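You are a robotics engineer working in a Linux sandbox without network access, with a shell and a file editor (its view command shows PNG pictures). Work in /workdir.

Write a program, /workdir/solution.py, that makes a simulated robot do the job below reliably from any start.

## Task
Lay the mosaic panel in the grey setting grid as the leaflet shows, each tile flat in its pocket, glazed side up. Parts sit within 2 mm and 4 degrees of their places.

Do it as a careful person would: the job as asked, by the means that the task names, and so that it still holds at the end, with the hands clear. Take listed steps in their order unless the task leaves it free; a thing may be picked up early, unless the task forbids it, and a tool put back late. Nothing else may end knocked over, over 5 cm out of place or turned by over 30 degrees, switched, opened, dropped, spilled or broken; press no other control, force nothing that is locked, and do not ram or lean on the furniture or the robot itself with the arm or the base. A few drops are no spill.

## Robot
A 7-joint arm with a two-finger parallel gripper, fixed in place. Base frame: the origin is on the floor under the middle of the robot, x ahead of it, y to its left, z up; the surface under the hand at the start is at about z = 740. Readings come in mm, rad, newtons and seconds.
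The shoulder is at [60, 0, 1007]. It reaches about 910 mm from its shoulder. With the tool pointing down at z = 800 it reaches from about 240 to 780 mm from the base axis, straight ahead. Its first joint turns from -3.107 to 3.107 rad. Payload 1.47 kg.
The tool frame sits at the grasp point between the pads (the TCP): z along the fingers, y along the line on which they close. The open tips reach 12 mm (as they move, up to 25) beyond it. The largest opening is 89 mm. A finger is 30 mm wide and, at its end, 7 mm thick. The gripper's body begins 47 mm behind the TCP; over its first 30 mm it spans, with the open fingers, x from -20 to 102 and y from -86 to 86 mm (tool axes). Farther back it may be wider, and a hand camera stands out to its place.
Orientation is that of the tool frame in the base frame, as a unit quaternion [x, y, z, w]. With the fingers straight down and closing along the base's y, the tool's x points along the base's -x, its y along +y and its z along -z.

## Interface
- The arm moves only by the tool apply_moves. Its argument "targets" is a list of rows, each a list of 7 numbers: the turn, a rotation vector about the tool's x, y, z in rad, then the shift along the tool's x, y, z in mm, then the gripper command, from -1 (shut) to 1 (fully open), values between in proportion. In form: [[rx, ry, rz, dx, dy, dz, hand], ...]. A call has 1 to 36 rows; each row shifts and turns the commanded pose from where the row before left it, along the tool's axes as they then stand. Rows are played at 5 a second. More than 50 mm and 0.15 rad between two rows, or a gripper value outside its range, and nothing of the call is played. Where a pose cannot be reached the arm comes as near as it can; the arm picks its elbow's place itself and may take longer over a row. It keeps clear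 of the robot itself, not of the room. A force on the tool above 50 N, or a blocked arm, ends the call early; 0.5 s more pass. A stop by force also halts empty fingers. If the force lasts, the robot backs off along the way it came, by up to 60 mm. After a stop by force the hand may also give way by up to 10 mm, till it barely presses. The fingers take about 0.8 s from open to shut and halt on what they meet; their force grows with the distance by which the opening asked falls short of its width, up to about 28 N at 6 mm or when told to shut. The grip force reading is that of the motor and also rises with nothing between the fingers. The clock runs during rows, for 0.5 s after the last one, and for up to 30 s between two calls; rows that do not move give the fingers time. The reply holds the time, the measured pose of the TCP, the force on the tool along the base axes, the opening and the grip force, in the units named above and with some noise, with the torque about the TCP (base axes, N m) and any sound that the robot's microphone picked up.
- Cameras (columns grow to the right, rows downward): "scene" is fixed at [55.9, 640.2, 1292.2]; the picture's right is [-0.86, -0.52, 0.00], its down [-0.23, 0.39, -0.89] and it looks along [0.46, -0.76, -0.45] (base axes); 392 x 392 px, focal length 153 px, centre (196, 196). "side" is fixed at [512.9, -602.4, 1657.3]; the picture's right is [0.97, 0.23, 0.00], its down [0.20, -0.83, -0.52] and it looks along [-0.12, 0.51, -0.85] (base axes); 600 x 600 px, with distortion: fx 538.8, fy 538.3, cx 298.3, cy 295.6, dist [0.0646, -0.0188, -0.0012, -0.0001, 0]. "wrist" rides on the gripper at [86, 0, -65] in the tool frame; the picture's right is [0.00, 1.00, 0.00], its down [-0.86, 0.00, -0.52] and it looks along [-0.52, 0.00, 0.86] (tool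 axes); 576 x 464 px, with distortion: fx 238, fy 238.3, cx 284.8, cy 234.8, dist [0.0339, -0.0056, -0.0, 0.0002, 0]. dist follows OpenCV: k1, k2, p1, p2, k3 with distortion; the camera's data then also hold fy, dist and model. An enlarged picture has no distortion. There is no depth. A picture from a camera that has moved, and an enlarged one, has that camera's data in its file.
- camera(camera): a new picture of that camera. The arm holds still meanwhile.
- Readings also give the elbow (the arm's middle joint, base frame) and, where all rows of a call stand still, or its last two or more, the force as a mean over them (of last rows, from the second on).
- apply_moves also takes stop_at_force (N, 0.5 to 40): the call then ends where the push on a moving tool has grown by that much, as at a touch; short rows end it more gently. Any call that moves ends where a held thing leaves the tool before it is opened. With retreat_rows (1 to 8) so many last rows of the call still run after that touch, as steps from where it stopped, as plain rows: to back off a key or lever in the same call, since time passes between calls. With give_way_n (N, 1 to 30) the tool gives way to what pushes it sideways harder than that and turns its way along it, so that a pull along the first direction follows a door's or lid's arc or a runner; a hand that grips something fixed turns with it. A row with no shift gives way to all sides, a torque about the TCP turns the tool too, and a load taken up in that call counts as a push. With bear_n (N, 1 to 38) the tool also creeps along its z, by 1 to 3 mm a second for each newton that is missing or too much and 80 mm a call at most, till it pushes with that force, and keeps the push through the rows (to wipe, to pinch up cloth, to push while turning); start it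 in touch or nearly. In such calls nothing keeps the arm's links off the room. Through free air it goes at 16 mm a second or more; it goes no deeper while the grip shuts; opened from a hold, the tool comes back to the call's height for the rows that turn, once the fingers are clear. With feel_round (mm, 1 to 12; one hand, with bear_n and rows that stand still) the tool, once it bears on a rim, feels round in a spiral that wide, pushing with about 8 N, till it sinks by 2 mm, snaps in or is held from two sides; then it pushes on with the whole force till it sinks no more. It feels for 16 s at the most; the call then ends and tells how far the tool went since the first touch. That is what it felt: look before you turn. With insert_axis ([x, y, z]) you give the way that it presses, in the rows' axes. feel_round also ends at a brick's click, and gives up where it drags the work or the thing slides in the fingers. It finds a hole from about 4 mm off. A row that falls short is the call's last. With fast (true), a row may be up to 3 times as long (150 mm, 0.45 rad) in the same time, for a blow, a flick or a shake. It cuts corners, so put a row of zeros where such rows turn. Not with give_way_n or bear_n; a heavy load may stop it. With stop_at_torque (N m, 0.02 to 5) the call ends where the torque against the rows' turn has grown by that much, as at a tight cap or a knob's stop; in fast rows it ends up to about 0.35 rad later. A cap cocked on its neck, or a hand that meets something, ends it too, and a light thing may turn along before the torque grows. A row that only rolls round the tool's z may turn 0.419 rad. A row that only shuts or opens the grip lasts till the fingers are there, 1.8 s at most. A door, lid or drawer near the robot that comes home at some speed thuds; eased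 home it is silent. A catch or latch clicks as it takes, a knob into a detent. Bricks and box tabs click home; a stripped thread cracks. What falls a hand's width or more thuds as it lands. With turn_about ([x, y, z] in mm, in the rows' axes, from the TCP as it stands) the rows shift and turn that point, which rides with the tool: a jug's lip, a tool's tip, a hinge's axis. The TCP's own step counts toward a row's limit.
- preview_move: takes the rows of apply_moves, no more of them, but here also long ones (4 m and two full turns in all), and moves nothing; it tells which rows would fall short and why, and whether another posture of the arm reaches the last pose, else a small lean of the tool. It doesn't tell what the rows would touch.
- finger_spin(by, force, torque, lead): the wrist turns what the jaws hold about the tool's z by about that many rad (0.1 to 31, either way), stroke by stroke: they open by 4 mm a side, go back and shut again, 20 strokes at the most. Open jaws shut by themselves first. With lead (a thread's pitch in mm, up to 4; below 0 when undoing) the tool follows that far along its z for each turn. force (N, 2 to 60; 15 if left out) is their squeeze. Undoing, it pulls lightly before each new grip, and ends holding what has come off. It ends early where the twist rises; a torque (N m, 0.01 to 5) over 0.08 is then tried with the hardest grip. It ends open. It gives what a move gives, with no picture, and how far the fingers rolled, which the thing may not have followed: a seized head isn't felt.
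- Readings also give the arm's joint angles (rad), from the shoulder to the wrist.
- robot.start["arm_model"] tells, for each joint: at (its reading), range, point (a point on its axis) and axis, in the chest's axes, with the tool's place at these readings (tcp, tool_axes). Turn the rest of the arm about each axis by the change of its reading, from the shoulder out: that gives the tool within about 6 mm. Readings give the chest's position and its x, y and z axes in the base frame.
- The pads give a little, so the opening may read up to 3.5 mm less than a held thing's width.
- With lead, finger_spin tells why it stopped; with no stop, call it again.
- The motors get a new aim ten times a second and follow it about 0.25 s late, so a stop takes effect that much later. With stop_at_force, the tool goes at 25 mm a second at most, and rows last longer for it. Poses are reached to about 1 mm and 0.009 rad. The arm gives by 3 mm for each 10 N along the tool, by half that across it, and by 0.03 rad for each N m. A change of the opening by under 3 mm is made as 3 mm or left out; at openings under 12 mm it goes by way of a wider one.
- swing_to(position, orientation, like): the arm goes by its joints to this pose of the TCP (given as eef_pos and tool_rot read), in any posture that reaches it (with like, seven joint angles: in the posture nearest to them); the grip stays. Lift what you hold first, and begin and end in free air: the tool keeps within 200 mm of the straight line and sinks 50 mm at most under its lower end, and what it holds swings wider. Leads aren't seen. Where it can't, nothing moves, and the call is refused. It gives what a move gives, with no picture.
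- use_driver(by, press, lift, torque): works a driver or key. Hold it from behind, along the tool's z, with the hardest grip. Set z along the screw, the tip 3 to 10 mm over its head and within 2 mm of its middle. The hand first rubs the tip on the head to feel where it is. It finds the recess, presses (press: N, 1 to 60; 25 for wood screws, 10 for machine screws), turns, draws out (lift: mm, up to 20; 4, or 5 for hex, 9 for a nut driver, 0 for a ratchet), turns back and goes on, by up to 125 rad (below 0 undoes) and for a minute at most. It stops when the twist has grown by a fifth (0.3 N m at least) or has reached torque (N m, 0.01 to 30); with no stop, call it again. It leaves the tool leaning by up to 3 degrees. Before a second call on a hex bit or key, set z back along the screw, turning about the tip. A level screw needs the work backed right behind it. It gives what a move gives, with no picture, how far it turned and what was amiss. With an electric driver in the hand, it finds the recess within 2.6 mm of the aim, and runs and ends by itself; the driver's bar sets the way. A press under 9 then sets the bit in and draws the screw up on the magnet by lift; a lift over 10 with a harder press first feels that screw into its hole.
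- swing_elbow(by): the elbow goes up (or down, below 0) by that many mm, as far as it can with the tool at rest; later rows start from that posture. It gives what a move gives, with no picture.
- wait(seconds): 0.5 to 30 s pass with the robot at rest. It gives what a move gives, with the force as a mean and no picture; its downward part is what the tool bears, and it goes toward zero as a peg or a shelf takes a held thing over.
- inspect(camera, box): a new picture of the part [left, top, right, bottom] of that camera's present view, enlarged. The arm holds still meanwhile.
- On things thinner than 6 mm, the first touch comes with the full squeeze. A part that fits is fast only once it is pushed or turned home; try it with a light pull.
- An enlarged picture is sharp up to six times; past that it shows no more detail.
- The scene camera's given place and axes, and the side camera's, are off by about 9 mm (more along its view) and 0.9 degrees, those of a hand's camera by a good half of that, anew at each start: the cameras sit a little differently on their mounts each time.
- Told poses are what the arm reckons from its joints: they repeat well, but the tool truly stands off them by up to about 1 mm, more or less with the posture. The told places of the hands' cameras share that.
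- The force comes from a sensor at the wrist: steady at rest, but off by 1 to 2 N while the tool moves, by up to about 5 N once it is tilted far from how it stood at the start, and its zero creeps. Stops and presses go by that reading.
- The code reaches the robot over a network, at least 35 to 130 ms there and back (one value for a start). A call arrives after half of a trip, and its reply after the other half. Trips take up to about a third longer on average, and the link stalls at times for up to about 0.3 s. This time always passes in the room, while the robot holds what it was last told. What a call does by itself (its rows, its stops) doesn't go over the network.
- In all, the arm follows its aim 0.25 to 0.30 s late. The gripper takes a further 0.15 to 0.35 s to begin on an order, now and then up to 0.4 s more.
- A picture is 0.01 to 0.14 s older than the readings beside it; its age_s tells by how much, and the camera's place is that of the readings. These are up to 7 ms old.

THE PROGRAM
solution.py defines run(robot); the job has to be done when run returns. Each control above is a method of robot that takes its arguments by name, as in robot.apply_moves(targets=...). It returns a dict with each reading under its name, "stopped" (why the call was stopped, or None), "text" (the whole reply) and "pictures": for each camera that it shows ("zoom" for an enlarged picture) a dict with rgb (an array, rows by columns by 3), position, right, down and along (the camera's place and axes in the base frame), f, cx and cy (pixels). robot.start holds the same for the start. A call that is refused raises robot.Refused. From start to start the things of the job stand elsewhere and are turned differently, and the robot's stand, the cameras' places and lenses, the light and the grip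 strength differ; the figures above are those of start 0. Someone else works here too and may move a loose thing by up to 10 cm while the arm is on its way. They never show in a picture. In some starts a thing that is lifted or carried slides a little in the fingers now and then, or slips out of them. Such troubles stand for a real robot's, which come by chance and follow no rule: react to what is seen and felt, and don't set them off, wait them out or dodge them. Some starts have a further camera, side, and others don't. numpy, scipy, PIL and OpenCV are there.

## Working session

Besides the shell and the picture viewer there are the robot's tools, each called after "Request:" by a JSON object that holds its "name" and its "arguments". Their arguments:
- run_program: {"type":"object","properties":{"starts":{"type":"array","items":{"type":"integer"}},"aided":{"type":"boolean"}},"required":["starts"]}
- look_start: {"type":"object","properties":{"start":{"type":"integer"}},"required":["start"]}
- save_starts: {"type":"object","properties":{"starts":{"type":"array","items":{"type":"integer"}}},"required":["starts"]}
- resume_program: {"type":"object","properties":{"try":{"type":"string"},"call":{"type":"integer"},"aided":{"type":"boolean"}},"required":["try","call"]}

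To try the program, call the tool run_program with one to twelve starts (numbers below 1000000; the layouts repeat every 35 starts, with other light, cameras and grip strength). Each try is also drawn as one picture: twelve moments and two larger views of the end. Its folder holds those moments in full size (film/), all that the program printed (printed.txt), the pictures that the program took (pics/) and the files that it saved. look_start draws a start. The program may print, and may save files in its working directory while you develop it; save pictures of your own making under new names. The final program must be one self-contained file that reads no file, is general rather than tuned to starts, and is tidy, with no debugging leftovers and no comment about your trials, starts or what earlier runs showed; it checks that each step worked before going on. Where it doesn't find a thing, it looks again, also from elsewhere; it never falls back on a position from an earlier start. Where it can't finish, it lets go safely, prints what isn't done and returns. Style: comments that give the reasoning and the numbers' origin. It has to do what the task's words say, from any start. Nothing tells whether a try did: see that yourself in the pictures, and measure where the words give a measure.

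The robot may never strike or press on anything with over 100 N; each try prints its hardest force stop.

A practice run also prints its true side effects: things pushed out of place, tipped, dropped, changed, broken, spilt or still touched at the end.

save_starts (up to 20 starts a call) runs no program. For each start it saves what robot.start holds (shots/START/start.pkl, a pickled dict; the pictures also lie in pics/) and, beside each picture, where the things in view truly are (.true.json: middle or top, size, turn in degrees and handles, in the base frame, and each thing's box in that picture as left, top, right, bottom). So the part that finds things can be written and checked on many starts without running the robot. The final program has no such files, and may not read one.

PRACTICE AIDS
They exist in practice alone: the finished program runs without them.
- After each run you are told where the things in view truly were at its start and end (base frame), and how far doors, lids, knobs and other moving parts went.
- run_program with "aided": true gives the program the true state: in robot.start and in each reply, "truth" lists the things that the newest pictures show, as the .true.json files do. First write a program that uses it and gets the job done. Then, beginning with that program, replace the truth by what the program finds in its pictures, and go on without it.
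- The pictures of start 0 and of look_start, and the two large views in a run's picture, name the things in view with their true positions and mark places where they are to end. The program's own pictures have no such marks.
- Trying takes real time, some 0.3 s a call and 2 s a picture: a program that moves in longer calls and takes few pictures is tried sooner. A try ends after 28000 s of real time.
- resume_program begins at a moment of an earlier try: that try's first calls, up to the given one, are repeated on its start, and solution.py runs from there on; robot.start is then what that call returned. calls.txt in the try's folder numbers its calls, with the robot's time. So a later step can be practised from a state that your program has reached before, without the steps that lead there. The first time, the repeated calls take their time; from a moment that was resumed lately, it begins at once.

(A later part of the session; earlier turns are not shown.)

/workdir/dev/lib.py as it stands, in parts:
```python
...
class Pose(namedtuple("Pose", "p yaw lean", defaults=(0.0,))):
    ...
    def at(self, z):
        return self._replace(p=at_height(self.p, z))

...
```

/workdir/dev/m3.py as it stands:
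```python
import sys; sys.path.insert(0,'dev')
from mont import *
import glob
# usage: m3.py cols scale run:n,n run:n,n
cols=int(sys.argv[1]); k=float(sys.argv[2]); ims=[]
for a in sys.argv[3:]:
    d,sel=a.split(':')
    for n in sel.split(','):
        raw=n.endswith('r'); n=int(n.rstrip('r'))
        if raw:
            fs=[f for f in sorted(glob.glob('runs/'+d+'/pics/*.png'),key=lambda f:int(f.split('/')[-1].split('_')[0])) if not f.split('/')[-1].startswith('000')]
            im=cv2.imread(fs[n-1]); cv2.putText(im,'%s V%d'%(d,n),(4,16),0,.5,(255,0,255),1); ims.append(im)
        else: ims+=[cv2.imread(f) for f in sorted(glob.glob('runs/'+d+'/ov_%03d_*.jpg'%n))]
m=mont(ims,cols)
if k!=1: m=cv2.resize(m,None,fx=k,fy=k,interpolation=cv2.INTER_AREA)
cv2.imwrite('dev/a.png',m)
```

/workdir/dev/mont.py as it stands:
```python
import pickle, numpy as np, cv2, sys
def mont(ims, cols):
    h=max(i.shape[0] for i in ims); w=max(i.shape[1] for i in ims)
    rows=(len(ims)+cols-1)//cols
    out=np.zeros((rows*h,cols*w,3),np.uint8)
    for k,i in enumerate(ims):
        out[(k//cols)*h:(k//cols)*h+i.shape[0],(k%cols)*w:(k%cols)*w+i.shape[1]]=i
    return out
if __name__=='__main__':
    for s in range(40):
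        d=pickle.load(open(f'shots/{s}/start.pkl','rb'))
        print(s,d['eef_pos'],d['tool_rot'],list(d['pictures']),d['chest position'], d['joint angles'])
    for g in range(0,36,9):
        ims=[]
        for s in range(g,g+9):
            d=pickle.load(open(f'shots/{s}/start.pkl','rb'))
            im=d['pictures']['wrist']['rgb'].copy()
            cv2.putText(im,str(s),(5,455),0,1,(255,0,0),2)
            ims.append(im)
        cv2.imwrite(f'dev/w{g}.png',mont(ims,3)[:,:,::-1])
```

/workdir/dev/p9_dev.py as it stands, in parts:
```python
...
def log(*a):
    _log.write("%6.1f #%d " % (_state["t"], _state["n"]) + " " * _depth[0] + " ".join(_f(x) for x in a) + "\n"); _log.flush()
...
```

Request:
{"name": "run_program", "arguments": {"starts": [56,57,59,60,61,63,64,65,49,74,51,71]}}

```text
start 56: the program ran to its end; ended at 934 s after 675 calls; force stops 0; side effects: none; picture: runs/016_start56/film.png
truly, at the start (base frame, mm): green border strip middle [589.0, 125.0, 746.0], turned -118.0 degrees; white half tile middle [803.0, 202.0, 746.0], turned 17.0 degrees; green border strip middle [371.0, 530.0, 746.0], turned -44.0 degrees; yellow half tile middle [511.0, 64.0, 746.0], turned -160.0 degrees; white square tile middle [239.0, 782.0, 746.0], turned -163.0 degrees; grey half tile middle [761.0, 299.0, 746.0], turned 129.0 degrees; blue half tile middle [93.0, 454.0, 746.0], turned 143.0 degrees; grey half tile middle [272.0, 247.0, 746.0], turned -163.0 degrees; blue square tile middle [550.0, 207.0, 746.0], turned -7.0 degrees; yellow square tile middle [709.0, 52.0, 746.0], turned -161.0 degrees; yellow square tile middle [251.0, 622.0, 746.0], turned 131.0 degrees; blue square tile middle [286.0, 536.0, 746.0], turned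 46.0 degrees; grey half tile middle [148.0, 610.0, 746.0], turned -126.0 degrees; blue half tile middle [199.0, 325.0, 746.0], turned 74.0 degrees; grey half tile middle [139.0, 379.0, 746.0], turned 97.0 degrees; white square tile middle [480.0, 132.0, 746.0], turned -166.0 degrees
truly, at the end (base frame, mm): green border strip middle [299.0, 338.0, 758.0], turned -45.0 degrees; white half tile middle [353.0, 283.0, 758.0], turned 135.0 degrees; green border strip middle [501.0, 320.0, 758.0], turned -45.0 degrees; yellow half tile middle [335.0, 430.0, 758.0], turned -134.0 degrees; white square tile middle [436.0, 256.0, 758.0], turned 135.0 degrees; grey half tile middle [390.0, 283.0, 758.0], turned 135.0 degrees; blue half tile middle [353.0, 320.0, 758.0], turned 136.0 degrees; grey half tile middle [408.0, 375.0, 758.0], turned 135.0 degrees; blue square tile middle [491.0, 274.0, 758.0], turned 45.0 degrees; yellow square tile middle [382.0, 347.0, 758.0], turned -135.0 degrees; yellow square tile middle [418.0, 311.0, 758.0], turned 45.0 degrees; blue square tile middle [308.0, 384.0, 758.0], turned 45.0 degrees; grey half tile middle [335.0, 357.0, 758.0], turned -135.0 degrees; blue half tile middle [445.0, 338.0, 758.0], turned 135.0 degrees; grey half tile middle [464.0, 302.0, 758.0], turned 45.0 degrees; white square tile middle [362.0, 403.0, 758.0], turned -135.0 degrees
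All 20 tiles lie flat in their pockets.

start 57: the program ran to its end; ended at 435 s after 344 calls; force stops 0; side effects: none; picture: runs/016_start57/film.png
truly, at the start (base frame, mm): green border strip middle [561.0, 353.0, 746.0], turned 108.0 degrees; white half tile middle [639.0, 125.0, 746.0], turned -177.0 degrees; green border strip middle [404.0, 541.0, 746.0], turned -63.0 degrees; yellow half tile middle [663.0, 277.0, 746.0], turned 136.0 degrees; white square tile middle [129.0, 679.0, 746.0], turned -90.0 degrees; grey half tile middle [798.0, 189.0, 746.0], turned 119.0 degrees; blue half tile middle [326.0, 206.0, 746.0], turned -22.0 degrees; grey half tile middle [399.0, 141.0, 746.0], turned 122.0 degrees; blue square tile middle [447.0, 64.0, 746.0], turned 55.0 degrees; yellow square tile middle [525.0, 27.0, 746.0], turned 149.0 degrees; yellow square tile middle [314.0, 771.0, 746.0], turned 89.0 degrees; blue square tile middle [180.0, 354.0, 746.0], turned -84.0 degrees; grey half tile middle [212.0, 427.0, 746.0], turned -46.0 degrees; blue half tile middle [172.0, 482.0, 746.0], turned 4.0 degrees; grey half tile middle [243.0, 714.0, 746.0], turned 7.0 degrees; white square tile middle [760.0, 36.0, 746.0], turned -108.0 degrees
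truly, at the end (base frame, mm): green border strip middle [500.0, 320.0, 758.0], turned 135.0 degrees; white half tile middle [639.0, 125.0, 746.0], turned -177.0 degrees; green border strip middle [404.0, 541.0, 746.0], turned -63.0 degrees; yellow half tile middle [663.0, 277.0, 746.0], turned 136.0 degrees; white square tile middle [363.0, 402.0, 758.0], turned -135.0 degrees; grey half tile middle [798.0, 189.0, 746.0], turned 119.0 degrees; blue half tile middle [338.0, 222.0, 751.0], turned -55.0 degrees; grey half tile middle [399.0, 141.0, 746.0], turned 122.0 degrees; blue square tile middle [447.0, 64.0, 746.0], turned 55.0 degrees; yellow square tile middle [525.0, 27.0, 746.0], turned 149.0 degrees; yellow square tile middle [314.0, 771.0, 746.0], turned 89.0 degrees; blue square tile middle [180.0, 354.0, 746.0], turned -84.0 degrees; grey half tile middle [408.0, 375.0, 758.0], turned -45.0 degrees; blue half tile middle [172.0, 482.0, 746.0], turned 4.0 degrees; grey half tile middle [243.0, 714.0, 746.0], turned 7.0 degrees; white square tile middle [760.0, 36.0, 746.0], turned -108.0 degrees
Stopped: a tile slipped from the fingers and couldn't be retrieved
Not laid: the blue 49 x 23 tile at column 6, row 2; the grey 49 x 23 tile at column 8, row 2; the blue 49 x 49 tile at column 9, row 2; the yellow 49 x 49 tile at column 4, row 3; the yellow 49 x 49 tile at column 6, row 3; the blue 49 x 49 tile at column 1, row 4; the grey 49 x 23 tile at column 3, row 4; the blue 49 x 23 tile at column 4, row 5; the grey 49 x 23 tile at column 6, row 5; the white 49 x 49 tile at column 8, row 4; the yellow 49 x 23 tile at column 10, row 4; the green 101 x 23 tile at column 1, row 6; the white 49 x 23 tile at column 5, row 6; the green 101 x 23 tile at column 7,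 row 6

start 59: the program ran to its end; ended at 925 s after 675 calls; force stops 0; side effects: none; picture: runs/016_start59/film.png
truly, at the start (base frame, mm): green border strip middle [588.0, 266.0, 746.0], turned 67.0 degrees; white half tile middle [823.0, 270.0, 746.0], turned -90.0 degrees; green border strip middle [7.0, 553.0, 746.0], turned -59.0 degrees; yellow half tile middle [525.0, 101.0, 746.0], turned -101.0 degrees; white square tile middle [186.0, 332.0, 746.0], turned -125.0 degrees; grey half tile middle [625.0, 74.0, 746.0], turned -56.0 degrees; blue half tile middle [360.0, 164.0, 746.0], turned -6.0 degrees; grey half tile middle [285.0, 253.0, 746.0], turned -141.0 degrees; blue square tile middle [677.0, 197.0, 746.0], turned 58.0 degrees; yellow square tile middle [553.0, 30.0, 746.0], turned -134.0 degrees; yellow square tile middle [281.0, 472.0, 746.0], turned -110.0 degrees; blue square tile middle [366.0, 747.0, 746.0], turned -122.0 degrees; grey half tile middle [333.0, 578.0, 746.0], turned 135.0 degrees; blue half tile middle [244.0, 675.0, 746.0], turned -71.0 degrees; grey half tile middle [516.0, 399.0, 746.0], turned 130.0 degrees; white square tile middle [707.0, -31.0, 746.0], turned 171.0 degrees
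truly, at the end (base frame, mm): green border strip middle [501.0, 320.0, 758.0], turned 135.0 degrees; white half tile middle [353.0, 283.0, 758.0], turned -45.0 degrees; green border strip middle [390.0, 430.0, 758.0], turned -45.0 degrees; yellow half tile middle [463.0, 228.0, 758.0], turned -135.0 degrees; white square tile middle [363.0, 403.0, 758.0], turned -136.0 degrees; grey half tile middle [390.0, 283.0, 758.0], turned -45.0 degrees; blue half tile middle [445.0, 338.0, 758.0], turned -46.0 degrees; grey half tile middle [464.0, 301.0, 758.0], turned -136.0 degrees; blue square tile middle [491.0, 274.0, 758.0], turned 45.0 degrees; yellow square tile middle [381.0, 347.0, 758.0], turned -135.0 degrees; yellow square tile middle [418.0, 310.0, 758.0], turned -135.0 degrees; blue square tile middle [307.0, 384.0, 758.0], turned -135.0 degrees; grey half tile middle [335.0, 357.0, 758.0], turned 45.0 degrees; blue half tile middle [353.0, 320.0, 758.0], turned -45.0 degrees; grey half tile middle [408.0, 375.0, 758.0], turned 135.0 degrees; white square tile middle [437.0, 255.0, 758.0], turned -135.0 degrees
All 20 tiles lie flat in their pockets.

start 60: the program ran to its end; ended at 975 s after 702 calls; force stops 0; side effects: none; picture: runs/016_start60/film.png
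truly, at the start (base frame, mm): green border strip middle [297.0, 248.0, 746.0], turned -23.0 degrees; white half tile middle [608.0, 267.0, 746.0], turned 87.0 degrees; green border strip middle [141.0, 768.0, 746.0], turned -16.0 degrees; yellow half tile middle [742.0, 263.0, 746.0], turned 117.0 degrees; white square tile middle [190.0, 653.0, 746.0], turned 45.0 degrees; grey half tile middle [816.0, 207.0, 746.0], turned -85.0 degrees; blue half tile middle [246.0, 487.0, 746.0], turned -48.0 degrees; grey half tile middle [569.0, 340.0, 746.0], turned 31.0 degrees; blue square tile middle [753.0, 14.0, 746.0], turned 12.0 degrees; yellow square tile middle [553.0, 53.0, 746.0], turned 19.0 degrees; yellow square tile middle [109.0, 474.0, 746.0], turned -116.0 degrees; blue square tile middle [330.0, 744.0, 746.0], turned -83.0 degrees; grey half tile middle [321.0, 562.0, 746.0], turned -12.0 degrees; blue half tile middle [218.0, 371.0, 746.0], turned 81.0 degrees; grey half tile middle [-12.0, 613.0, 746.0], turned 178.0 degrees; white square tile middle [641.0, -49.0, 746.0], turned 81.0 degrees
truly, at the end (base frame, mm): green border strip middle [390.0, 430.0, 758.0], turned -45.0 degrees; white half tile middle [445.0, 375.0, 758.0], turned 135.0 degrees; green border strip middle [409.0, 228.0, 758.0], turned -44.0 degrees; yellow half tile middle [463.0, 228.0, 758.0], turned -135.0 degrees; white square tile middle [363.0, 403.0, 758.0], turned 45.0 degrees; grey half tile middle [390.0, 284.0, 758.0], turned -45.0 degrees; blue half tile middle [353.0, 320.0, 758.0], turned -45.0 degrees; grey half tile middle [335.0, 357.0, 758.0], turned 46.0 degrees; blue square tile middle [492.0, 274.0, 758.0], turned 45.0 degrees; yellow square tile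 middle [381.0, 347.0, 758.0], turned 44.0 degrees; yellow square tile middle [417.0, 311.0, 758.0], turned -135.0 degrees; blue square tile middle [308.0, 384.0, 758.0], turned -135.0 degrees; grey half tile middle [409.0, 375.0, 758.0], turned -45.0 degrees; blue half tile middle [446.0, 338.0, 758.0], turned 135.0 degrees; grey half tile middle [464.0, 301.0, 758.0], turned 45.0 degrees; white square tile middle [436.0, 256.0, 758.0], turned -135.0 degrees
All 20 tiles lie flat in their pockets.

start 61: the program ran to its end; ended at 867 s after 633 calls; force stops 0; side effects: none; picture: runs/016_start61/film.png
truly, at the start (base frame, mm): green border strip middle [646.0, 290.0, 746.0], turned -127.0 degrees; white half tile middle [622.0, 120.0, 746.0], turned -22.0 degrees; green border strip middle [353.0, 563.0, 746.0], turned 84.0 degrees; yellow half tile middle [460.0, 145.0, 746.0], turned 67.0 degrees; white square tile middle [174.0, 589.0, 746.0], turned 49.0 degrees; grey half tile middle [558.0, 215.0, 746.0], turned -44.0 degrees; blue half tile middle [114.0, 477.0, 746.0], turned 106.0 degrees; grey half tile middle [650.0, 194.0, 746.0], turned 136.0 degrees; blue square tile middle [573.0, 30.0, 746.0], turned 18.0 degrees; yellow square tile middle [839.0, 236.0, 746.0], turned 165.0 degrees; yellow square tile middle [581.0, 400.0, 746.0], turned -99.0 degrees; blue square tile middle [94.0, 674.0, 746.0], turned 68.0 degrees; grey half tile middle [340.0, 256.0, 746.0], turned 121.0 degrees; blue half tile middle [253.0, 333.0, 746.0], turned 95.0 degrees; grey half tile middle [187.0, 394.0, 746.0], turned -14.0 degrees; white square tile middle [413.0, 198.0, 746.0], turned 145.0 degrees
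truly, at the end (base frame, mm): green border strip middle [536.0, 355.0, 758.0], turned -45.0 degrees; white half tile middle [389.0, 319.0, 758.0], turned -45.0 degrees; green border strip middle [426.0, 466.0, 758.0], turned 135.0 degrees; yellow half tile middle [370.0, 466.0, 758.0], turned 45.0 degrees; white square tile middle [398.0, 438.0, 758.0], turned 45.0 degrees; grey half tile middle [499.0, 337.0, 758.0], turned 45.0 degrees; blue half tile middle [389.0, 355.0, 758.0], turned 136.0 degrees; grey half tile middle [426.0, 318.0, 758.0], turned 135.0 degrees; blue square tile middle [527.0, 309.0, 758.0], turned 45.0 degrees; yellow square tile middle [453.0, 346.0, 758.0], turned -135.0 degrees; yellow square tile middle [417.0, 383.0, 758.0], turned -45.0 degrees; blue square tile middle [343.0, 420.0, 758.0], turned 45.0 degrees; grey half tile middle [444.0, 411.0, 758.0], turned 135.0 degrees; blue half tile middle [481.0, 374.0, 758.0], turned 136.0 degrees; grey half tile middle [371.0, 392.0, 758.0], turned 45.0 degrees; white square tile middle [472.0, 291.0, 758.0], turned 135.0 degrees
All 20 tiles lie flat in their pockets.

start 63: the program ran to its end; ended at 975 s after 681 calls; force stops 0; side effects: none; picture: runs/016_start63/film.png
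truly, at the start (base frame, mm): green border strip middle [521.0, 436.0, 746.0], turned 128.0 degrees; white half tile middle [597.0, 224.0, 746.0], turned -97.0 degrees; green border strip middle [339.0, 577.0, 746.0], turned -78.0 degrees; yellow half tile middle [231.0, 272.0, 746.0], turned -36.0 degrees; white square tile middle [73.0, 672.0, 746.0], turned -5.0 degrees; grey half tile middle [570.0, 302.0, 746.0], turned 85.0 degrees; blue half tile middle [-31.0, 543.0, 746.0], turned 94.0 degrees; grey half tile middle [478.0, 297.0, 746.0], turned 171.0 degrees; blue square tile middle [534.0, 1.0, 746.0], turned 78.0 degrees; yellow square tile middle [618.0, 115.0, 746.0], turned -4.0 degrees; yellow square tile middle [98.0, 415.0, 746.0], turned -36.0 degrees; blue square tile middle [180.0, 342.0, 746.0], turned 132.0 degrees; grey half tile middle [306.0, 673.0, 746.0], turned 137.0 degrees; blue half tile middle [212.0, 577.0, 746.0], turned -141.0 degrees; grey half tile middle [26.0, 620.0, 746.0], turned 143.0 degrees; white square tile middle [679.0, 187.0, 746.0], turned -46.0 degrees
truly, at the end (base frame, mm): green border strip middle [430.0, 391.0, 758.0], turned 135.0 degrees; white half tile middle [283.0, 353.0, 758.0], turned -45.0 degrees; green border strip middle [320.0, 501.0, 758.0], turned -45.0 degrees; yellow half tile middle [393.0, 299.0, 758.0], turned -135.0 degrees; white square tile middle [292.0, 474.0, 758.0], turned -45.0 degrees; grey half tile middle [264.0, 428.0, 758.0], turned 45.0 degrees; blue half tile middle [283.0, 391.0, 758.0], turned 135.0 degrees; grey half tile middle [394.0, 372.0, 758.0], turned -135.0 degrees; blue square tile middle [237.0, 455.0, 758.0], turned 135.0 degrees; yellow square tile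 middle [310.0, 418.0, 758.0], turned 45.0 degrees; yellow square tile middle [347.0, 381.0, 758.0], turned -45.0 degrees; blue square tile middle [421.0, 345.0, 758.0], turned 135.0 degrees; grey half tile middle [319.0, 354.0, 758.0], turned 135.0 degrees; blue half tile middle [375.0, 409.0, 758.0], turned 135.0 degrees; grey half tile middle [338.0, 446.0, 758.0], turned 135.0 degrees; white square tile middle [365.0, 326.0, 758.0], turned -45.0 degrees
All 20 tiles lie flat in their pockets.

start 64: the program ran to its end; ended at 944 s after 661 calls; force stops 0; side effects: none; picture: runs/016_start64/film.png
truly, at the start (base frame, mm): green border strip middle [690.0, -307.0, 746.0], turned -50.0 degrees; white half tile middle [437.0, -315.0, 746.0], turned -150.0 degrees; green border strip middle [414.0, 410.0, 746.0], turned 100.0 degrees; yellow half tile middle [602.0, -57.0, 746.0], turned 64.0 degrees; white square tile middle [558.0, 301.0, 746.0], turned 91.0 degrees; grey half tile middle [545.0, -443.0, 746.0], turned -66.0 degrees; blue half tile middle [330.0, -110.0, 746.0], turned -160.0 degrees; grey half tile middle [588.0, -336.0, 746.0], turned -166.0 degrees; blue square tile middle [310.0, -369.0, 746.0], turned -106.0 degrees; yellow square tile middle [315.0, -214.0, 746.0], turned 4.0 degrees; yellow square tile middle [766.0, 279.0, 746.0], turned -131.0 degrees; blue square tile middle [676.0, 307.0, 746.0], turned 160.0 degrees; grey half tile middle [565.0, 184.0, 746.0], turned 110.0 degrees; blue half tile middle [316.0, -27.0, 746.0], turned -144.0 degrees; grey half tile middle [475.0, 196.0, 746.0], turned -152.0 degrees; white square tile middle [569.0, -224.0, 746.0], turned -95.0 degrees
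truly, at the end (base frame, mm): green border strip middle [400.0, 78.0, 758.0], turned -90.0 degrees; white half tile middle [400.0, 0.0, 758.0], turned -90.0 degrees; green border strip middle [530.0, -78.0, 758.0], turned 90.0 degrees; yellow half tile middle [491.0, 117.0, 758.0], turned 0.0 degrees; white square tile middle [491.0, 77.0, 758.0], turned 90.0 degrees; grey half tile middle [426.0, -26.0, 758.0], turned -90.0 degrees; blue half tile middle [426.0, 25.0, 758.0], turned -90.0 degrees; grey half tile middle [439.0, 65.0, 758.0], turned 180.0 degrees; blue square tile middle [491.0, -105.0, 758.0], turned -90.0 degrees; yellow square tile middle [465.0, 26.0, 758.0], turned 90.0 degrees; yellow square tile middle [465.0, -26.0, 758.0], turned -179.0 degrees; blue square tile middle [439.0, 104.0, 758.0], turned 180.0 degrees; grey half tile middle [491.0, -65.0, 758.0], turned 0.0 degrees; blue half tile middle [504.0, -26.0, 758.0], turned -90.0 degrees; grey half tile middle [504.0, 26.0, 758.0], turned -90.0 degrees; white square tile middle [439.0, -78.0, 758.0], turned -90.0 degrees
All 20 tiles lie flat in their pockets.

start 65: the program ran to its end; ended at 1186 s after 879 calls; force stops 0; side effects: none; picture: runs/016_start65/film.png
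truly, at the start (base frame, mm): green border strip middle [680.0, -374.0, 746.0], turned -166.0 degrees; white half tile middle [335.0, -276.0, 746.0], turned 140.0 degrees; green border strip middle [590.0, 167.0, 746.0], turned -117.0 degrees; yellow half tile middle [332.0, -19.0, 746.0], turned -36.0 degrees; white square tile middle [411.0, 307.0, 746.0], turned 10.0 degrees; grey half tile middle [659.0, -532.0, 746.0], turned -84.0 degrees; blue half tile middle [415.0, 126.0, 746.0], turned 111.0 degrees; grey half tile middle [399.0, -357.0, 746.0], turned 97.0 degrees; blue square tile middle [458.0, -520.0, 746.0], turned -15.0 degrees; yellow square tile middle [533.0, -531.0, 746.0], turned -103.0 degrees; yellow square tile middle [531.0, 417.0, 746.0], turned 72.0 degrees; blue square tile middle [701.0, 280.0, 746.0], turned -88.0 degrees; grey half tile middle [511.0, 245.0, 746.0], turned -93.0 degrees; blue half tile middle [316.0, 100.0, 746.0], turned 115.0 degrees; grey half tile middle [601.0, 41.0, 746.0], turned 154.0 degrees; white square tile middle [444.0, -250.0, 746.0], turned -176.0 degrees
truly, at the end (base frame, mm): green border strip middle [400.0, -128.0, 758.0], turned 90.0 degrees; white half tile middle [400.0, -50.0, 758.0], turned 90.0 degrees; green border strip middle [530.0, -128.0, 758.0], turned -90.0 degrees; yellow half tile middle [491.0, 67.0, 758.0], turned 0.0 degrees; white square tile middle [492.0, 28.0, 758.0], turned 0.0 degrees; grey half tile middle [426.0, -76.0, 758.0], turned -90.0 degrees; blue half tile middle [426.0, -24.0, 758.0], turned 90.0 degrees; grey half tile middle [491.0, -116.0, 758.0], turned 180.0 degrees; blue square tile middle [491.0, -154.0, 758.0], turned 0.0 degrees; yellow square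 tile middle [465.0, -76.0, 758.0], turned -90.0 degrees; yellow square tile middle [465.0, -24.0, 758.0], turned 0.0 degrees; blue square tile middle [439.0, 54.0, 758.0], turned 180.0 degrees; grey half tile middle [439.0, 15.0, 758.0], turned 180.0 degrees; blue half tile middle [504.0, -76.0, 758.0], turned 90.0 degrees; grey half tile middle [504.0, -24.0, 758.0], turned 90.0 degrees; white square tile middle [439.0, -128.0, 758.0], turned -90.0 degrees
All 20 tiles lie flat in their pockets.

start 49: the program ran to its end; ended at 371 s after 279 calls; force stops 0; side effects: none; picture: runs/016_start49/film.png
truly, at the start (base frame, mm): green border strip middle [392.0, -486.0, 746.0], turned 74.0 degrees; white half tile middle [754.0, -397.0, 746.0], turned -111.0 degrees; green border strip middle [466.0, 91.0, 746.0], turned -147.0 degrees; yellow half tile middle [344.0, -192.0, 746.0], turned 172.0 degrees; white square tile middle [679.0, 365.0, 746.0], turned -28.0 degrees; grey half tile middle [530.0, -573.0, 746.0], turned 110.0 degrees; blue half tile middle [321.0, 18.0, 746.0], turned 42.0 degrees; grey half tile middle [479.0, -379.0, 746.0], turned -169.0 degrees; blue square tile middle [480.0, -285.0, 746.0], turned 9.0 degrees; yellow square tile middle [522.0, -452.0, 746.0], turned 168.0 degrees; yellow square tile middle [408.0, 282.0, 746.0], turned 15.0 degrees; blue square tile middle [613.0, 114.0, 746.0], turned -145.0 degrees; grey half tile middle [333.0, 80.0, 746.0], turned -22.0 degrees; blue half tile middle [625.0, -45.0, 746.0], turned 100.0 degrees; grey half tile middle [414.0, 169.0, 746.0], turned -15.0 degrees; white square tile middle [317.0, -452.0, 746.0], turned -139.0 degrees
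truly, at the end (base frame, mm): green border strip middle [530.0, -22.0, 758.0], turned 90.0 degrees; white half tile middle [754.0, -397.0, 746.0], turned -111.0 degrees; green border strip middle [466.0, 91.0, 746.0], turned -147.0 degrees; yellow half tile middle [491.0, 17.0, 758.0], turned 180.0 degrees; white square tile middle [679.0, 365.0, 746.0], turned -28.0 degrees; grey half tile middle [530.0, -573.0, 746.0], turned 110.0 degrees; blue half tile middle [321.0, 18.0, 746.0], turned 42.0 degrees; grey half tile middle [479.0, -379.0, 746.0], turned -169.0 degrees; blue square tile middle [480.0, -285.0, 746.0], turned 9.0 degrees; yellow square tile middle [522.0, -452.0, 746.0], turned 168.0 degrees; yellow square tile middle [408.0, 282.0, 746.0], turned 15.0 degrees; blue square tile middle [613.0, 114.0, 746.0], turned -145.0 degrees; grey half tile middle [504.0, -74.0, 758.0], turned -90.0 degrees; blue half tile middle [602.0, -92.0, 746.0], turned 95.0 degrees; grey half tile middle [414.0, 169.0, 746.0], turned -15.0 degrees; white square tile middle [491.0, -22.0, 758.0], turned -90.0 degrees
Stopped: a tile slipped from the fingers and couldn't be retrieved
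Not laid: the blue 49 x 23 tile at column 6, row 2; the grey 49 x 23 tile at column 8, row 2; the blue 49 x 49 tile at column 9, row 2; the yellow 49 x 49 tile at column 4, row 3; the yellow 49 x 49 tile at column 6, row 3; the blue 49 x 49 tile at column 1, row 4; the grey 49 x 23 tile at column 3, row 4; the blue 49 x 23 tile at column 4, row 5; the grey 49 x 23 tile at column 6, row 5; the white 49 x 49 tile at column 8, row 4; the yellow 49 x 23 tile at column 10, row 4; the green 101 x 23 tile at column 1, row 6; the white 49 x 23 tile at column 5, row 6; the green 101 x 23 tile at column 7, row 6

start 74: the program ran to its end; ended at 875 s after 661 calls; force stops 0; side effects: none; picture: runs/016_start74/film.png
truly, at the start (base frame, mm): green border strip middle [468.0, 109.0, 746.0], turned 169.0 degrees; white half tile middle [768.0, 298.0, 746.0], turned 93.0 degrees; green border strip middle [451.0, 454.0, 746.0], turned 137.0 degrees; yellow half tile middle [584.0, 158.0, 746.0], turned -107.0 degrees; white square tile middle [274.0, 423.0, 746.0], turned -30.0 degrees; grey half tile middle [781.0, -1.0, 746.0], turned -131.0 degrees; blue half tile middle [101.0, 432.0, 746.0], turned -178.0 degrees; grey half tile middle [573.0, -63.0, 746.0], turned -131.0 degrees; blue square tile middle [591.0, 70.0, 746.0], turned 117.0 degrees; yellow square tile middle [783.0, 143.0, 746.0], turned 64.0 degrees; yellow square tile middle [162.0, 375.0, 746.0], turned -145.0 degrees; blue square tile middle [305.0, 248.0, 746.0], turned 45.0 degrees; grey half tile middle [97.0, 612.0, 746.0], turned 101.0 degrees; blue half tile middle [348.0, 167.0, 746.0], turned -127.0 degrees; grey half tile middle [229.0, 279.0, 746.0], turned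 18.0 degrees; white square tile middle [827.0, 354.0, 746.0], turned -177.0 degrees
truly, at the end (base frame, mm): green border strip middle [444.0, 192.0, 758.0], turned 135.0 degrees; white half tile middle [389.0, 247.0, 758.0], turned 135.0 degrees; green border strip middle [334.0, 303.0, 758.0], turned 135.0 degrees; yellow half tile middle [370.0, 395.0, 758.0], turned -135.0 degrees; white square tile middle [399.0, 367.0, 758.0], turned -45.0 degrees; grey half tile middle [426.0, 248.0, 758.0], turned -45.0 degrees; blue half tile middle [389.0, 284.0, 758.0], turned 135.0 degrees; grey half tile middle [500.0, 266.0, 758.0], turned -135.0 degrees; blue square tile middle [343.0, 349.0, 758.0], turned 135.0 degrees; yellow square tile middle [453.0, 275.0, 758.0], turned 45.0 degrees; yellow square tile middle [417.0, 312.0, 758.0], turned -135.0 degrees; blue square tile middle [527.0, 239.0, 758.0], turned 45.0 degrees; grey half tile middle [370.0, 321.0, 758.0], turned 45.0 degrees; blue half tile middle [480.0, 303.0, 758.0], turned -45.0 degrees; grey half tile middle [444.0, 340.0, 758.0], turned -45.0 degrees; white square tile middle [472.0, 220.0, 758.0], turned -135.0 degrees
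All 20 tiles lie flat in their pockets.

start 51: the program ran to its end; ended at 879 s after 608 calls; force stops 0; side effects: none; picture: runs/016_start51/film.png
truly, at the start (base frame, mm): green border strip middle [474.0, -214.0, 746.0], turned 6.0 degrees; white half tile middle [514.0, -409.0, 746.0], turned 96.0 degrees; green border strip middle [704.0, 213.0, 746.0], turned -89.0 degrees; yellow half tile middle [475.0, -288.0, 746.0], turned -38.0 degrees; white square tile middle [523.0, 173.0, 746.0], turned -35.0 degrees; grey half tile middle [452.0, -367.0, 746.0], turned -99.0 degrees; blue half tile middle [442.0, 192.0, 746.0], turned 12.0 degrees; grey half tile middle [580.0, -222.0, 746.0], turned 3.0 degrees; blue square tile middle [555.0, -334.0, 746.0], turned -109.0 degrees; yellow square tile middle [841.0, -360.0, 746.0], turned -156.0 degrees; yellow square tile middle [632.0, 370.0, 746.0], turned 139.0 degrees; blue square tile middle [766.0, 432.0, 746.0], turned 86.0 degrees; grey half tile middle [816.0, 340.0, 746.0], turned 107.0 degrees; blue half tile middle [717.0, 72.0, 746.0], turned 73.0 degrees; grey half tile middle [435.0, 94.0, 746.0], turned 126.0 degrees; white square tile middle [597.0, -483.0, 746.0], turned -72.0 degrees
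truly, at the end (base frame, mm): green border strip middle [500.0, -128.0, 758.0], turned 90.0 degrees; white half tile middle [500.0, -50.0, 758.0], turned 90.0 degrees; green border strip middle [630.0, -128.0, 758.0], turned -90.0 degrees; yellow half tile middle [591.0, 66.0, 758.0], turned 0.0 degrees; white square tile middle [591.0, 28.0, 758.0], turned -90.0 degrees; grey half tile middle [539.0, 15.0, 758.0], turned 0.0 degrees; blue half tile middle [526.0, -24.0, 758.0], turned -90.0 degrees; grey half tile middle [591.0, -115.0, 758.0], turned 0.0 degrees; blue square tile middle [591.0, -155.0, 758.0], turned -90.0 degrees; yellow square tile middle [565.0, -76.0, 758.0], turned 180.0 degrees; yellow square tile middle [565.0, -24.0, 758.0], turned 90.0 degrees; blue square tile middle [540.0, 53.0, 758.0], turned 90.0 degrees; grey half tile middle [526.0, -76.0, 758.0], turned 89.0 degrees; blue half tile middle [604.0, -76.0, 758.0], turned 90.0 degrees; grey half tile middle [604.0, -24.0, 758.0], turned 90.0 degrees; white square tile middle [539.0, -128.0, 758.0], turned -90.0 degrees
All 20 tiles lie flat in their pockets.

start 71: the program ran to its end; ended at 466 s after 384 calls; force stops 0; side effects: none; picture: runs/016_start71/film.png
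truly, at the start (base frame, mm): green border strip middle [854.0, 153.0, 746.0], turned -17.0 degrees; white half tile middle [383.0, 180.0, 746.0], turned -44.0 degrees; green border strip middle [377.0, 523.0, 746.0], turned 157.0 degrees; yellow half tile middle [638.0, 13.0, 746.0], turned -30.0 degrees; white square tile middle [216.0, 446.0, 746.0], turned -116.0 degrees; grey half tile middle [745.0, -97.0, 746.0], turned 63.0 degrees; blue half tile middle [291.0, 360.0, 746.0], turned 79.0 degrees; grey half tile middle [764.0, 76.0, 746.0], turned -123.0 degrees; blue square tile middle [853.0, 20.0, 746.0], turned 136.0 degrees; yellow square tile middle [625.0, -74.0, 746.0], turned -27.0 degrees; yellow square tile middle [511.0, 404.0, 746.0], turned -30.0 degrees; blue square tile middle [423.0, 605.0, 746.0], turned -61.0 degrees; grey half tile middle [196.0, 316.0, 746.0], turned -100.0 degrees; blue half tile middle [291.0, 219.0, 746.0], turned -65.0 degrees; grey half tile middle [276.0, 516.0, 746.0], turned -157.0 degrees; white square tile middle [546.0, -10.0, 746.0], turned -157.0 degrees
truly, at the end (base frame, mm): green border strip middle [854.0, 153.0, 746.0], turned -17.0 degrees; white half tile middle [516.0, 304.0, 758.0], turned -44.0 degrees; green border strip middle [572.0, 249.0, 758.0], turned 135.0 degrees; yellow half tile middle [406.0, 359.0, 758.0], turned 44.0 degrees; white square tile middle [434.0, 332.0, 758.0], turned -135.0 degrees; grey half tile middle [745.0, -97.0, 746.0], turned 63.0 degrees; blue half tile middle [516.0, 268.0, 758.0], turned 135.0 degrees; grey half tile middle [764.0, 76.0, 746.0], turned -123.0 degrees; blue square tile middle [853.0, 20.0, 746.0], turned 136.0 degrees; yellow square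 tile middle [625.0, -74.0, 746.0], turned -27.0 degrees; yellow square tile middle [511.0, 404.0, 746.0], turned -30.0 degrees; blue square tile middle [423.0, 605.0, 746.0], turned -61.0 degrees; grey half tile middle [480.0, 304.0, 758.0], turned -45.0 degrees; blue half tile middle [291.0, 219.0, 746.0], turned -65.0 degrees; grey half tile middle [552.0, 212.0, 761.0], turned -141.0 degrees; white square tile middle [546.0, -10.0, 746.0], turned -157.0 degrees
Stopped: a tile slipped from the fingers and couldn't be retrieved
Not laid: the grey 49 x 23 tile at column 8, row 2; the blue 49 x 49 tile at column 9, row 2; the yellow 49 x 49 tile at column 4, row 3; the yellow 49 x 49 tile at column 6, row 3; the blue 49 x 49 tile at column 1, row 4; the grey 49 x 23 tile at column 3, row 4; the blue 49 x 23 tile at column 4, row 5; the grey 49 x 23 tile at column 6, row 5; the white 49 x 49 tile at column 8, row 4; the yellow 49 x 23 tile at column 10, row 4; the green 101 x 23 tile at column 1, row 6; the white 49 x 23 tile at column 5, row 6; the green 101 x 23 tile at column 7, row 6
```

```bash
cd /workdir; cat > dev/brief.sh <<'E'
#!/bin/sh
# brief.sh run [from-pattern]: condensed log of the last pocket
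f=runs/$1/log.txt
n=$(grep -n "> lay " $f | tail -1 | cut -d: -f1)
tail -n +$n $f | grep -v "\. at.* $\|picture\|refit\|fit (\|< nudge\|> nudge" | sed 's/NOT-ARRIVED STOP stopped in row//; s/the force on the tool changed.*/force/; s/elb .* q7 [-.0-9]*//' | cut -c1-${2:-170}
E
chmod +x dev/brief.sh; dev/brief.sh 016_start57 | head -50; echo; dev/brief.sh 016_start49 | head -50
```

```text
 310.5 #231 > lay the blue 49 x 23 tile at column 6, row 2
 310.5 #231  > pick T(blue 49x23 325.4 206.5 746.0 y2.748 t0.000) G(P(325.4 206.5 768.3 y5.890 l0.000) 49/23 open 35)
 315.6 #234   tiles V28 2 (T(grey 49x23 398.9 141.4 746.0 y2.121 t0.000), T(blue 49x23 326.1 206.1 746.0 y2.752 t0.000))
 321.4 #238  < pick = T(blue 49x23 -0.1 -0.0 22.1 y0.000 t0.000)
 321.4 #239  DROP 0 6
 324.8 #242  > recover the blue 49 x 23 tile at column 6, row 2
 330.7 #246   tiles V29 5 ()
 332.4 #249   tiles V30 3 (T(grey 49x23 397.7 141.1 746.0 y2.120 t0.000))
 332.4 #249   STRAY (V29, V30) None
 339.5 #253   tiles V31 2 ()
 342.2 #257   tiles V32 3 ()
 342.2 #257   STRAY (V31, V32) None
 348.4 #262   tiles V33 3 ()
 349.9 #265   tiles V34 3 (T(grey 49x23 398.3 141.4 746.0 y2.122 t0.000))
 349.9 #265   STRAY (V33, V34) None
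 349.9 #265   > survey
 353.3 #268    tiles V35 7 (T(blue 49x49 178.8 355.4 746.0 y1.669 t0.000), T(blue 49x23 171.2 483.8 746.0 y0.074 t0.000))
 357.1 #272    tiles V36 10 ()
 360.7 #276    tiles V37 9 (T(blue 49x49 446.7 65.7 746.0 y0.961 t0.000), T(yellow 49x49 524.3 28.8 746.0 y1.027 t0.000), T(white 49x23 638.5 125.6 746.0 y0.059 t0.000))
 365.6 #280    tiles V38 6 (T(white 49x49 758.4 37.2 746.0 y1.249 t0.000), T(grey 49x23 797.0 191.2 746.0 y2.067 t0.000), T(white 49x23 637.1 126.0 746.0 y0.059 t0.000))
 369.5 #283    tiles V39 7 (T(white 49x49 760.7 37.1 746.0 y1.248 t0.000), T(yellow 49x49 525.4 28.5 746.0 y1.024 t0.000), T(white 49x23 639.3 126.1 746.0 y0.060 t0.000))
 372.3 #286    tiles V40 6 (T(grey 49x23 399.4 141.9 746.0 y2.119 t0.000))
 377.9 #289    tiles V41 7 ()
 382.4 #293    tiles V42 5 (T(green 101x23 30.5 582.7 745.9 y0.547 t0.000), T(blue 49x23 170.9 482.4 746.0 y0.078 t0.000))
 385.5 #296    tiles V43 5 (T(yellow 49x49 313.4 772.6 746.0 y1.558 t0.000), T(grey 49x23 241.0 715.8 746.0 y0.123 t0.000))
 385.5 #296   < survey = None
 385.5 #296   SURVEYED 13 lacking {('blue', (49.0, 23.0)): 1} (T(white 49x49 760.7 37.1 746.0 y1.248 t0.000), T(grey 49x23 798.6 190.5 746.0 y2.082 t0.000), T(yellow 49x2
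 390.3 #300   tiles V44 5 ()
 391.8 #303   tiles V45 3 (T(grey 49x23 398.1 141.2 746.0 y2.125 t0.000))
 391.8 #303   STRAY (V44, V45) None
 398.9 #307   tiles V46 2 (T(None 49x23 398.7 141.2 746.0 y2.125 t0.000))
 400.3 #310   tiles V47 4 (T(grey 49x23 399.2 141.2 746.0 y2.115 t0.000))
 400.3 #310   STRAY (V46, V47) None
 406.4 #315   tiles V48 3 ()
 408.0 #318   tiles V49 3 (T(grey 49x23 398.3 141.8 746.0 y2.119 t0.000))
 408.0 #318   STRAY (V48, V49) None
 412.8 #322   tiles V50 5 ()
 415.4 #326   tiles V51 3 (T(grey 49x23 398.2 140.9 746.0 y2.121 t0.000))
 415.4 #326   STRAY (V50, V51) None
 423.7 #331   tiles V52 2 ()
 425.2 #334   tiles V53 3 ()
 425.2 #334   STRAY (V52, V53) None
 430.9 #339   tiles V54 3 ()
 432.6 #342   tiles V55 3 (T(grey 49x23 398.3 141.6 746.0 y2.121 t0.000))
 432.6 #342   STRAY (V54, V55) None
 435.0 #344 END real 694 s

 239.9 #167 > lay the blue 49 x 23 tile at column 6, row 2
 239.9 #167  > pick T(blue 49x23 627.5 -43.2 746.0 y1.737 t0.000) G(P(627.5 -43.2 768.4 y4.878 l0.000) 49/23 open 35)
 241.7 #170   tiles V23 1 (T(blue 49x23 625.5 -45.9 746.0 y1.737 t0.000))
 247.2 #174  < pick = T(blue 49x23 -0.2 0.0 21.7 y0.000 t0.000)
 247.2 #175  DROP 0 5
 251.8 #178  > recover the blue 49 x 23 tile at column 6, row 2
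 258.1 #182   tiles V24 3 ()
 259.8 #185   tiles V25 3 ()
 259.8 #185   STRAY (V24, V25) None
 267.2 #189   tiles V26 2 ()
 270.9 #193   tiles V27 3 ()
 270.9 #193   STRAY (V26, V27) None
 275.9 #197   tiles V28 4 ()
 278.8 #201   tiles V29 4 ()
 278.8 #201   STRAY (V28, V29) None
 278.8 #201   > survey
 283.2 #205    tiles V30 8 (T(green 101x23 463.1 90.6 746.0 y0.593 t0.000), T(yellow 49x49 407.2 281.5 746.0 y0.269 t0.000), T(grey 49x23 412.9 168.8 746.0 y2.873 t0.000)
 287.9 #209    tiles V31 11 ()
 292.3 #213    tiles V32 9 (T(blue 49x49 480.3 -282.9 746.0 y1.734 t0.000), T(grey 49x23 478.9 -376.3 746.0 y0.197 t0.000))
 297.1 #217    tiles V33 5 (T(yellow 49x49 522.4 -449.8 746.0 y2.917 t0.000), T(grey 49x23 529.2 -571.0 746.0 y1.918 t0.000), T(yellow 49x23 615.6 -425.3 746.0 y2.047 t0.
 301.9 #221    tiles V34 6 (T(yellow 49x49 523.3 -451.8 746.0 y2.919 t0.000), T(grey 49x23 480.5 -379.0 746.0 y0.192 t0.000))
 305.0 #224    tiles V35 6 ()
 312.2 #228    tiles V36 7 (T(blue 49x23 319.1 20.6 746.0 y0.719 t0.000))
 317.8 #232    tiles V37 6 (T(yellow 49x49 407.6 282.4 746.0 y0.260 t0.000), T(grey 49x23 413.4 169.4 746.0 y2.876 t0.000))
 321.3 #235    tiles V38 5 (T(white 49x49 678.9 364.2 746.1 y1.083 t0.000))
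 321.3 #235   < survey = None
 321.3 #235   SURVEYED 13 lacking {('blue', (49.0, 23.0)): 1} (T(grey 49x23 529.4 -572.7 746.0 y1.915 t0.000), T(white 49x23 755.9 -398.0 746.0 y1.197 t0.000), T(yellow 4
 327.4 #239   tiles V39 3 ()
 329.9 #242   tiles V40 3 ()
 329.9 #242   STRAY (V39, V40) None
 337.5 #246   tiles V41 2 ()
 339.2 #249   tiles V42 3 ()
 339.2 #249   STRAY (V41, V42) None
 344.1 #253   tiles V43 4 ()
 345.9 #256   tiles V44 4 ()
 345.9 #256   STRAY (V43, V44) None
 351.0 #260   tiles V45 3 ()
 352.8 #263   tiles V46 3 ()
 352.8 #263   STRAY (V45, V46) None
 360.3 #267   tiles V47 2 ()
 361.9 #270   tiles V48 3 ()
 361.9 #270   STRAY (V47, V48) None
 366.9 #274   tiles V49 4 ()
 368.7 #277   tiles V50 4 ()
 368.7 #277   STRAY (V49, V50) None
 371.4 #279 END real 547 s
```

```bash
cd /workdir; dev/brief.sh 016_start71 150 | grep -v "tiles V\|\. at" | head -90
```

```text
 315.5 #250 > lay the grey 49 x 23 tile at column 8, row 2
 315.5 #250  > pick T(grey 49x23 276.4 515.7 746.0 y0.387 t0.000) G(P(276.4 515.7 768.4 y0.387 l0.000) 49/23 open 35)
 324.4 #257  < pick = T(grey 49x23 0.2 -0.0 21.7 y0.000 t0.000)
 324.4 #258  DROP 11 13
 330.2 #261  > recover the grey 49 x 23 tile at column 8, row 2
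 334.9 #268   STRAY (V32, V33) T(grey 49x23 534.7 230.0 755.8 y0.765 t0.046)
 338.5 #270   > seat the grey 49 x 23 tile at column 8, row 2 7.88
 344.3 #272    < touch P(534.4 230.2 788.4 y0.779 l0.000) = None
 345.9 #274   < seat = False
 351.7 #281   STRAY (V34, V35) T(grey 49x23 536.9 231.4 752.4 y0.708 t0.125)
 356.1 #283   > seat the grey 49 x 23 tile at column 8, row 2 10.62
 361.7 #285    < touch P(534.4 230.2 788.4 y0.779 l0.000) = None
 363.2 #287   < seat = False
 366.9 #294   STRAY (V36, V37) None
 366.9 #294   > survey
 401.4 #325   < survey = None
 401.4 #325   SURVEYED 12 lacking {('grey', (49.0, 23.0)): 1} (T(green 101x23 857.4 154.6 746.0 y2.840 t0.000), T(grey 49x23 746.5 -95.9 746.0 y1.092 
 407.5 #332   STRAY (V47, V48) None
 415.7 #339   STRAY (V49, V50) None
 421.6 #346   STRAY (V51, V52) None
 429.8 #355   STRAY (V53, V54) T(grey 49x23 534.7 229.7 757.9 y0.762 t0.110)
 433.3 #357   > seat the grey 49 x 23 tile at column 8, row 2 8.17
 438.8 #359    < touch P(534.4 230.2 788.4 y0.779 l0.000) = None
 441.1 #361   < seat = False
 449.0 #369   STRAY (V55, V56) T(grey 49x23 538.2 229.9 748.9 y0.804 t0.172)
 453.4 #371   > seat the grey 49 x 23 tile at column 8, row 2 11.15
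 458.9 #373    < touch P(534.4 230.2 788.4 y0.779 l0.000) = None
 460.5 #375   < seat = False
 464.0 #382   STRAY (V57, V58) None
 466.3 #384 END real 696 s
```

```bash
cd /workdir; python3 dev/m3.py 3 1.0 016_start57:29r,33r 016_start49:24r,28r 016_start71:32r,34r
```

```text
(no output)
```

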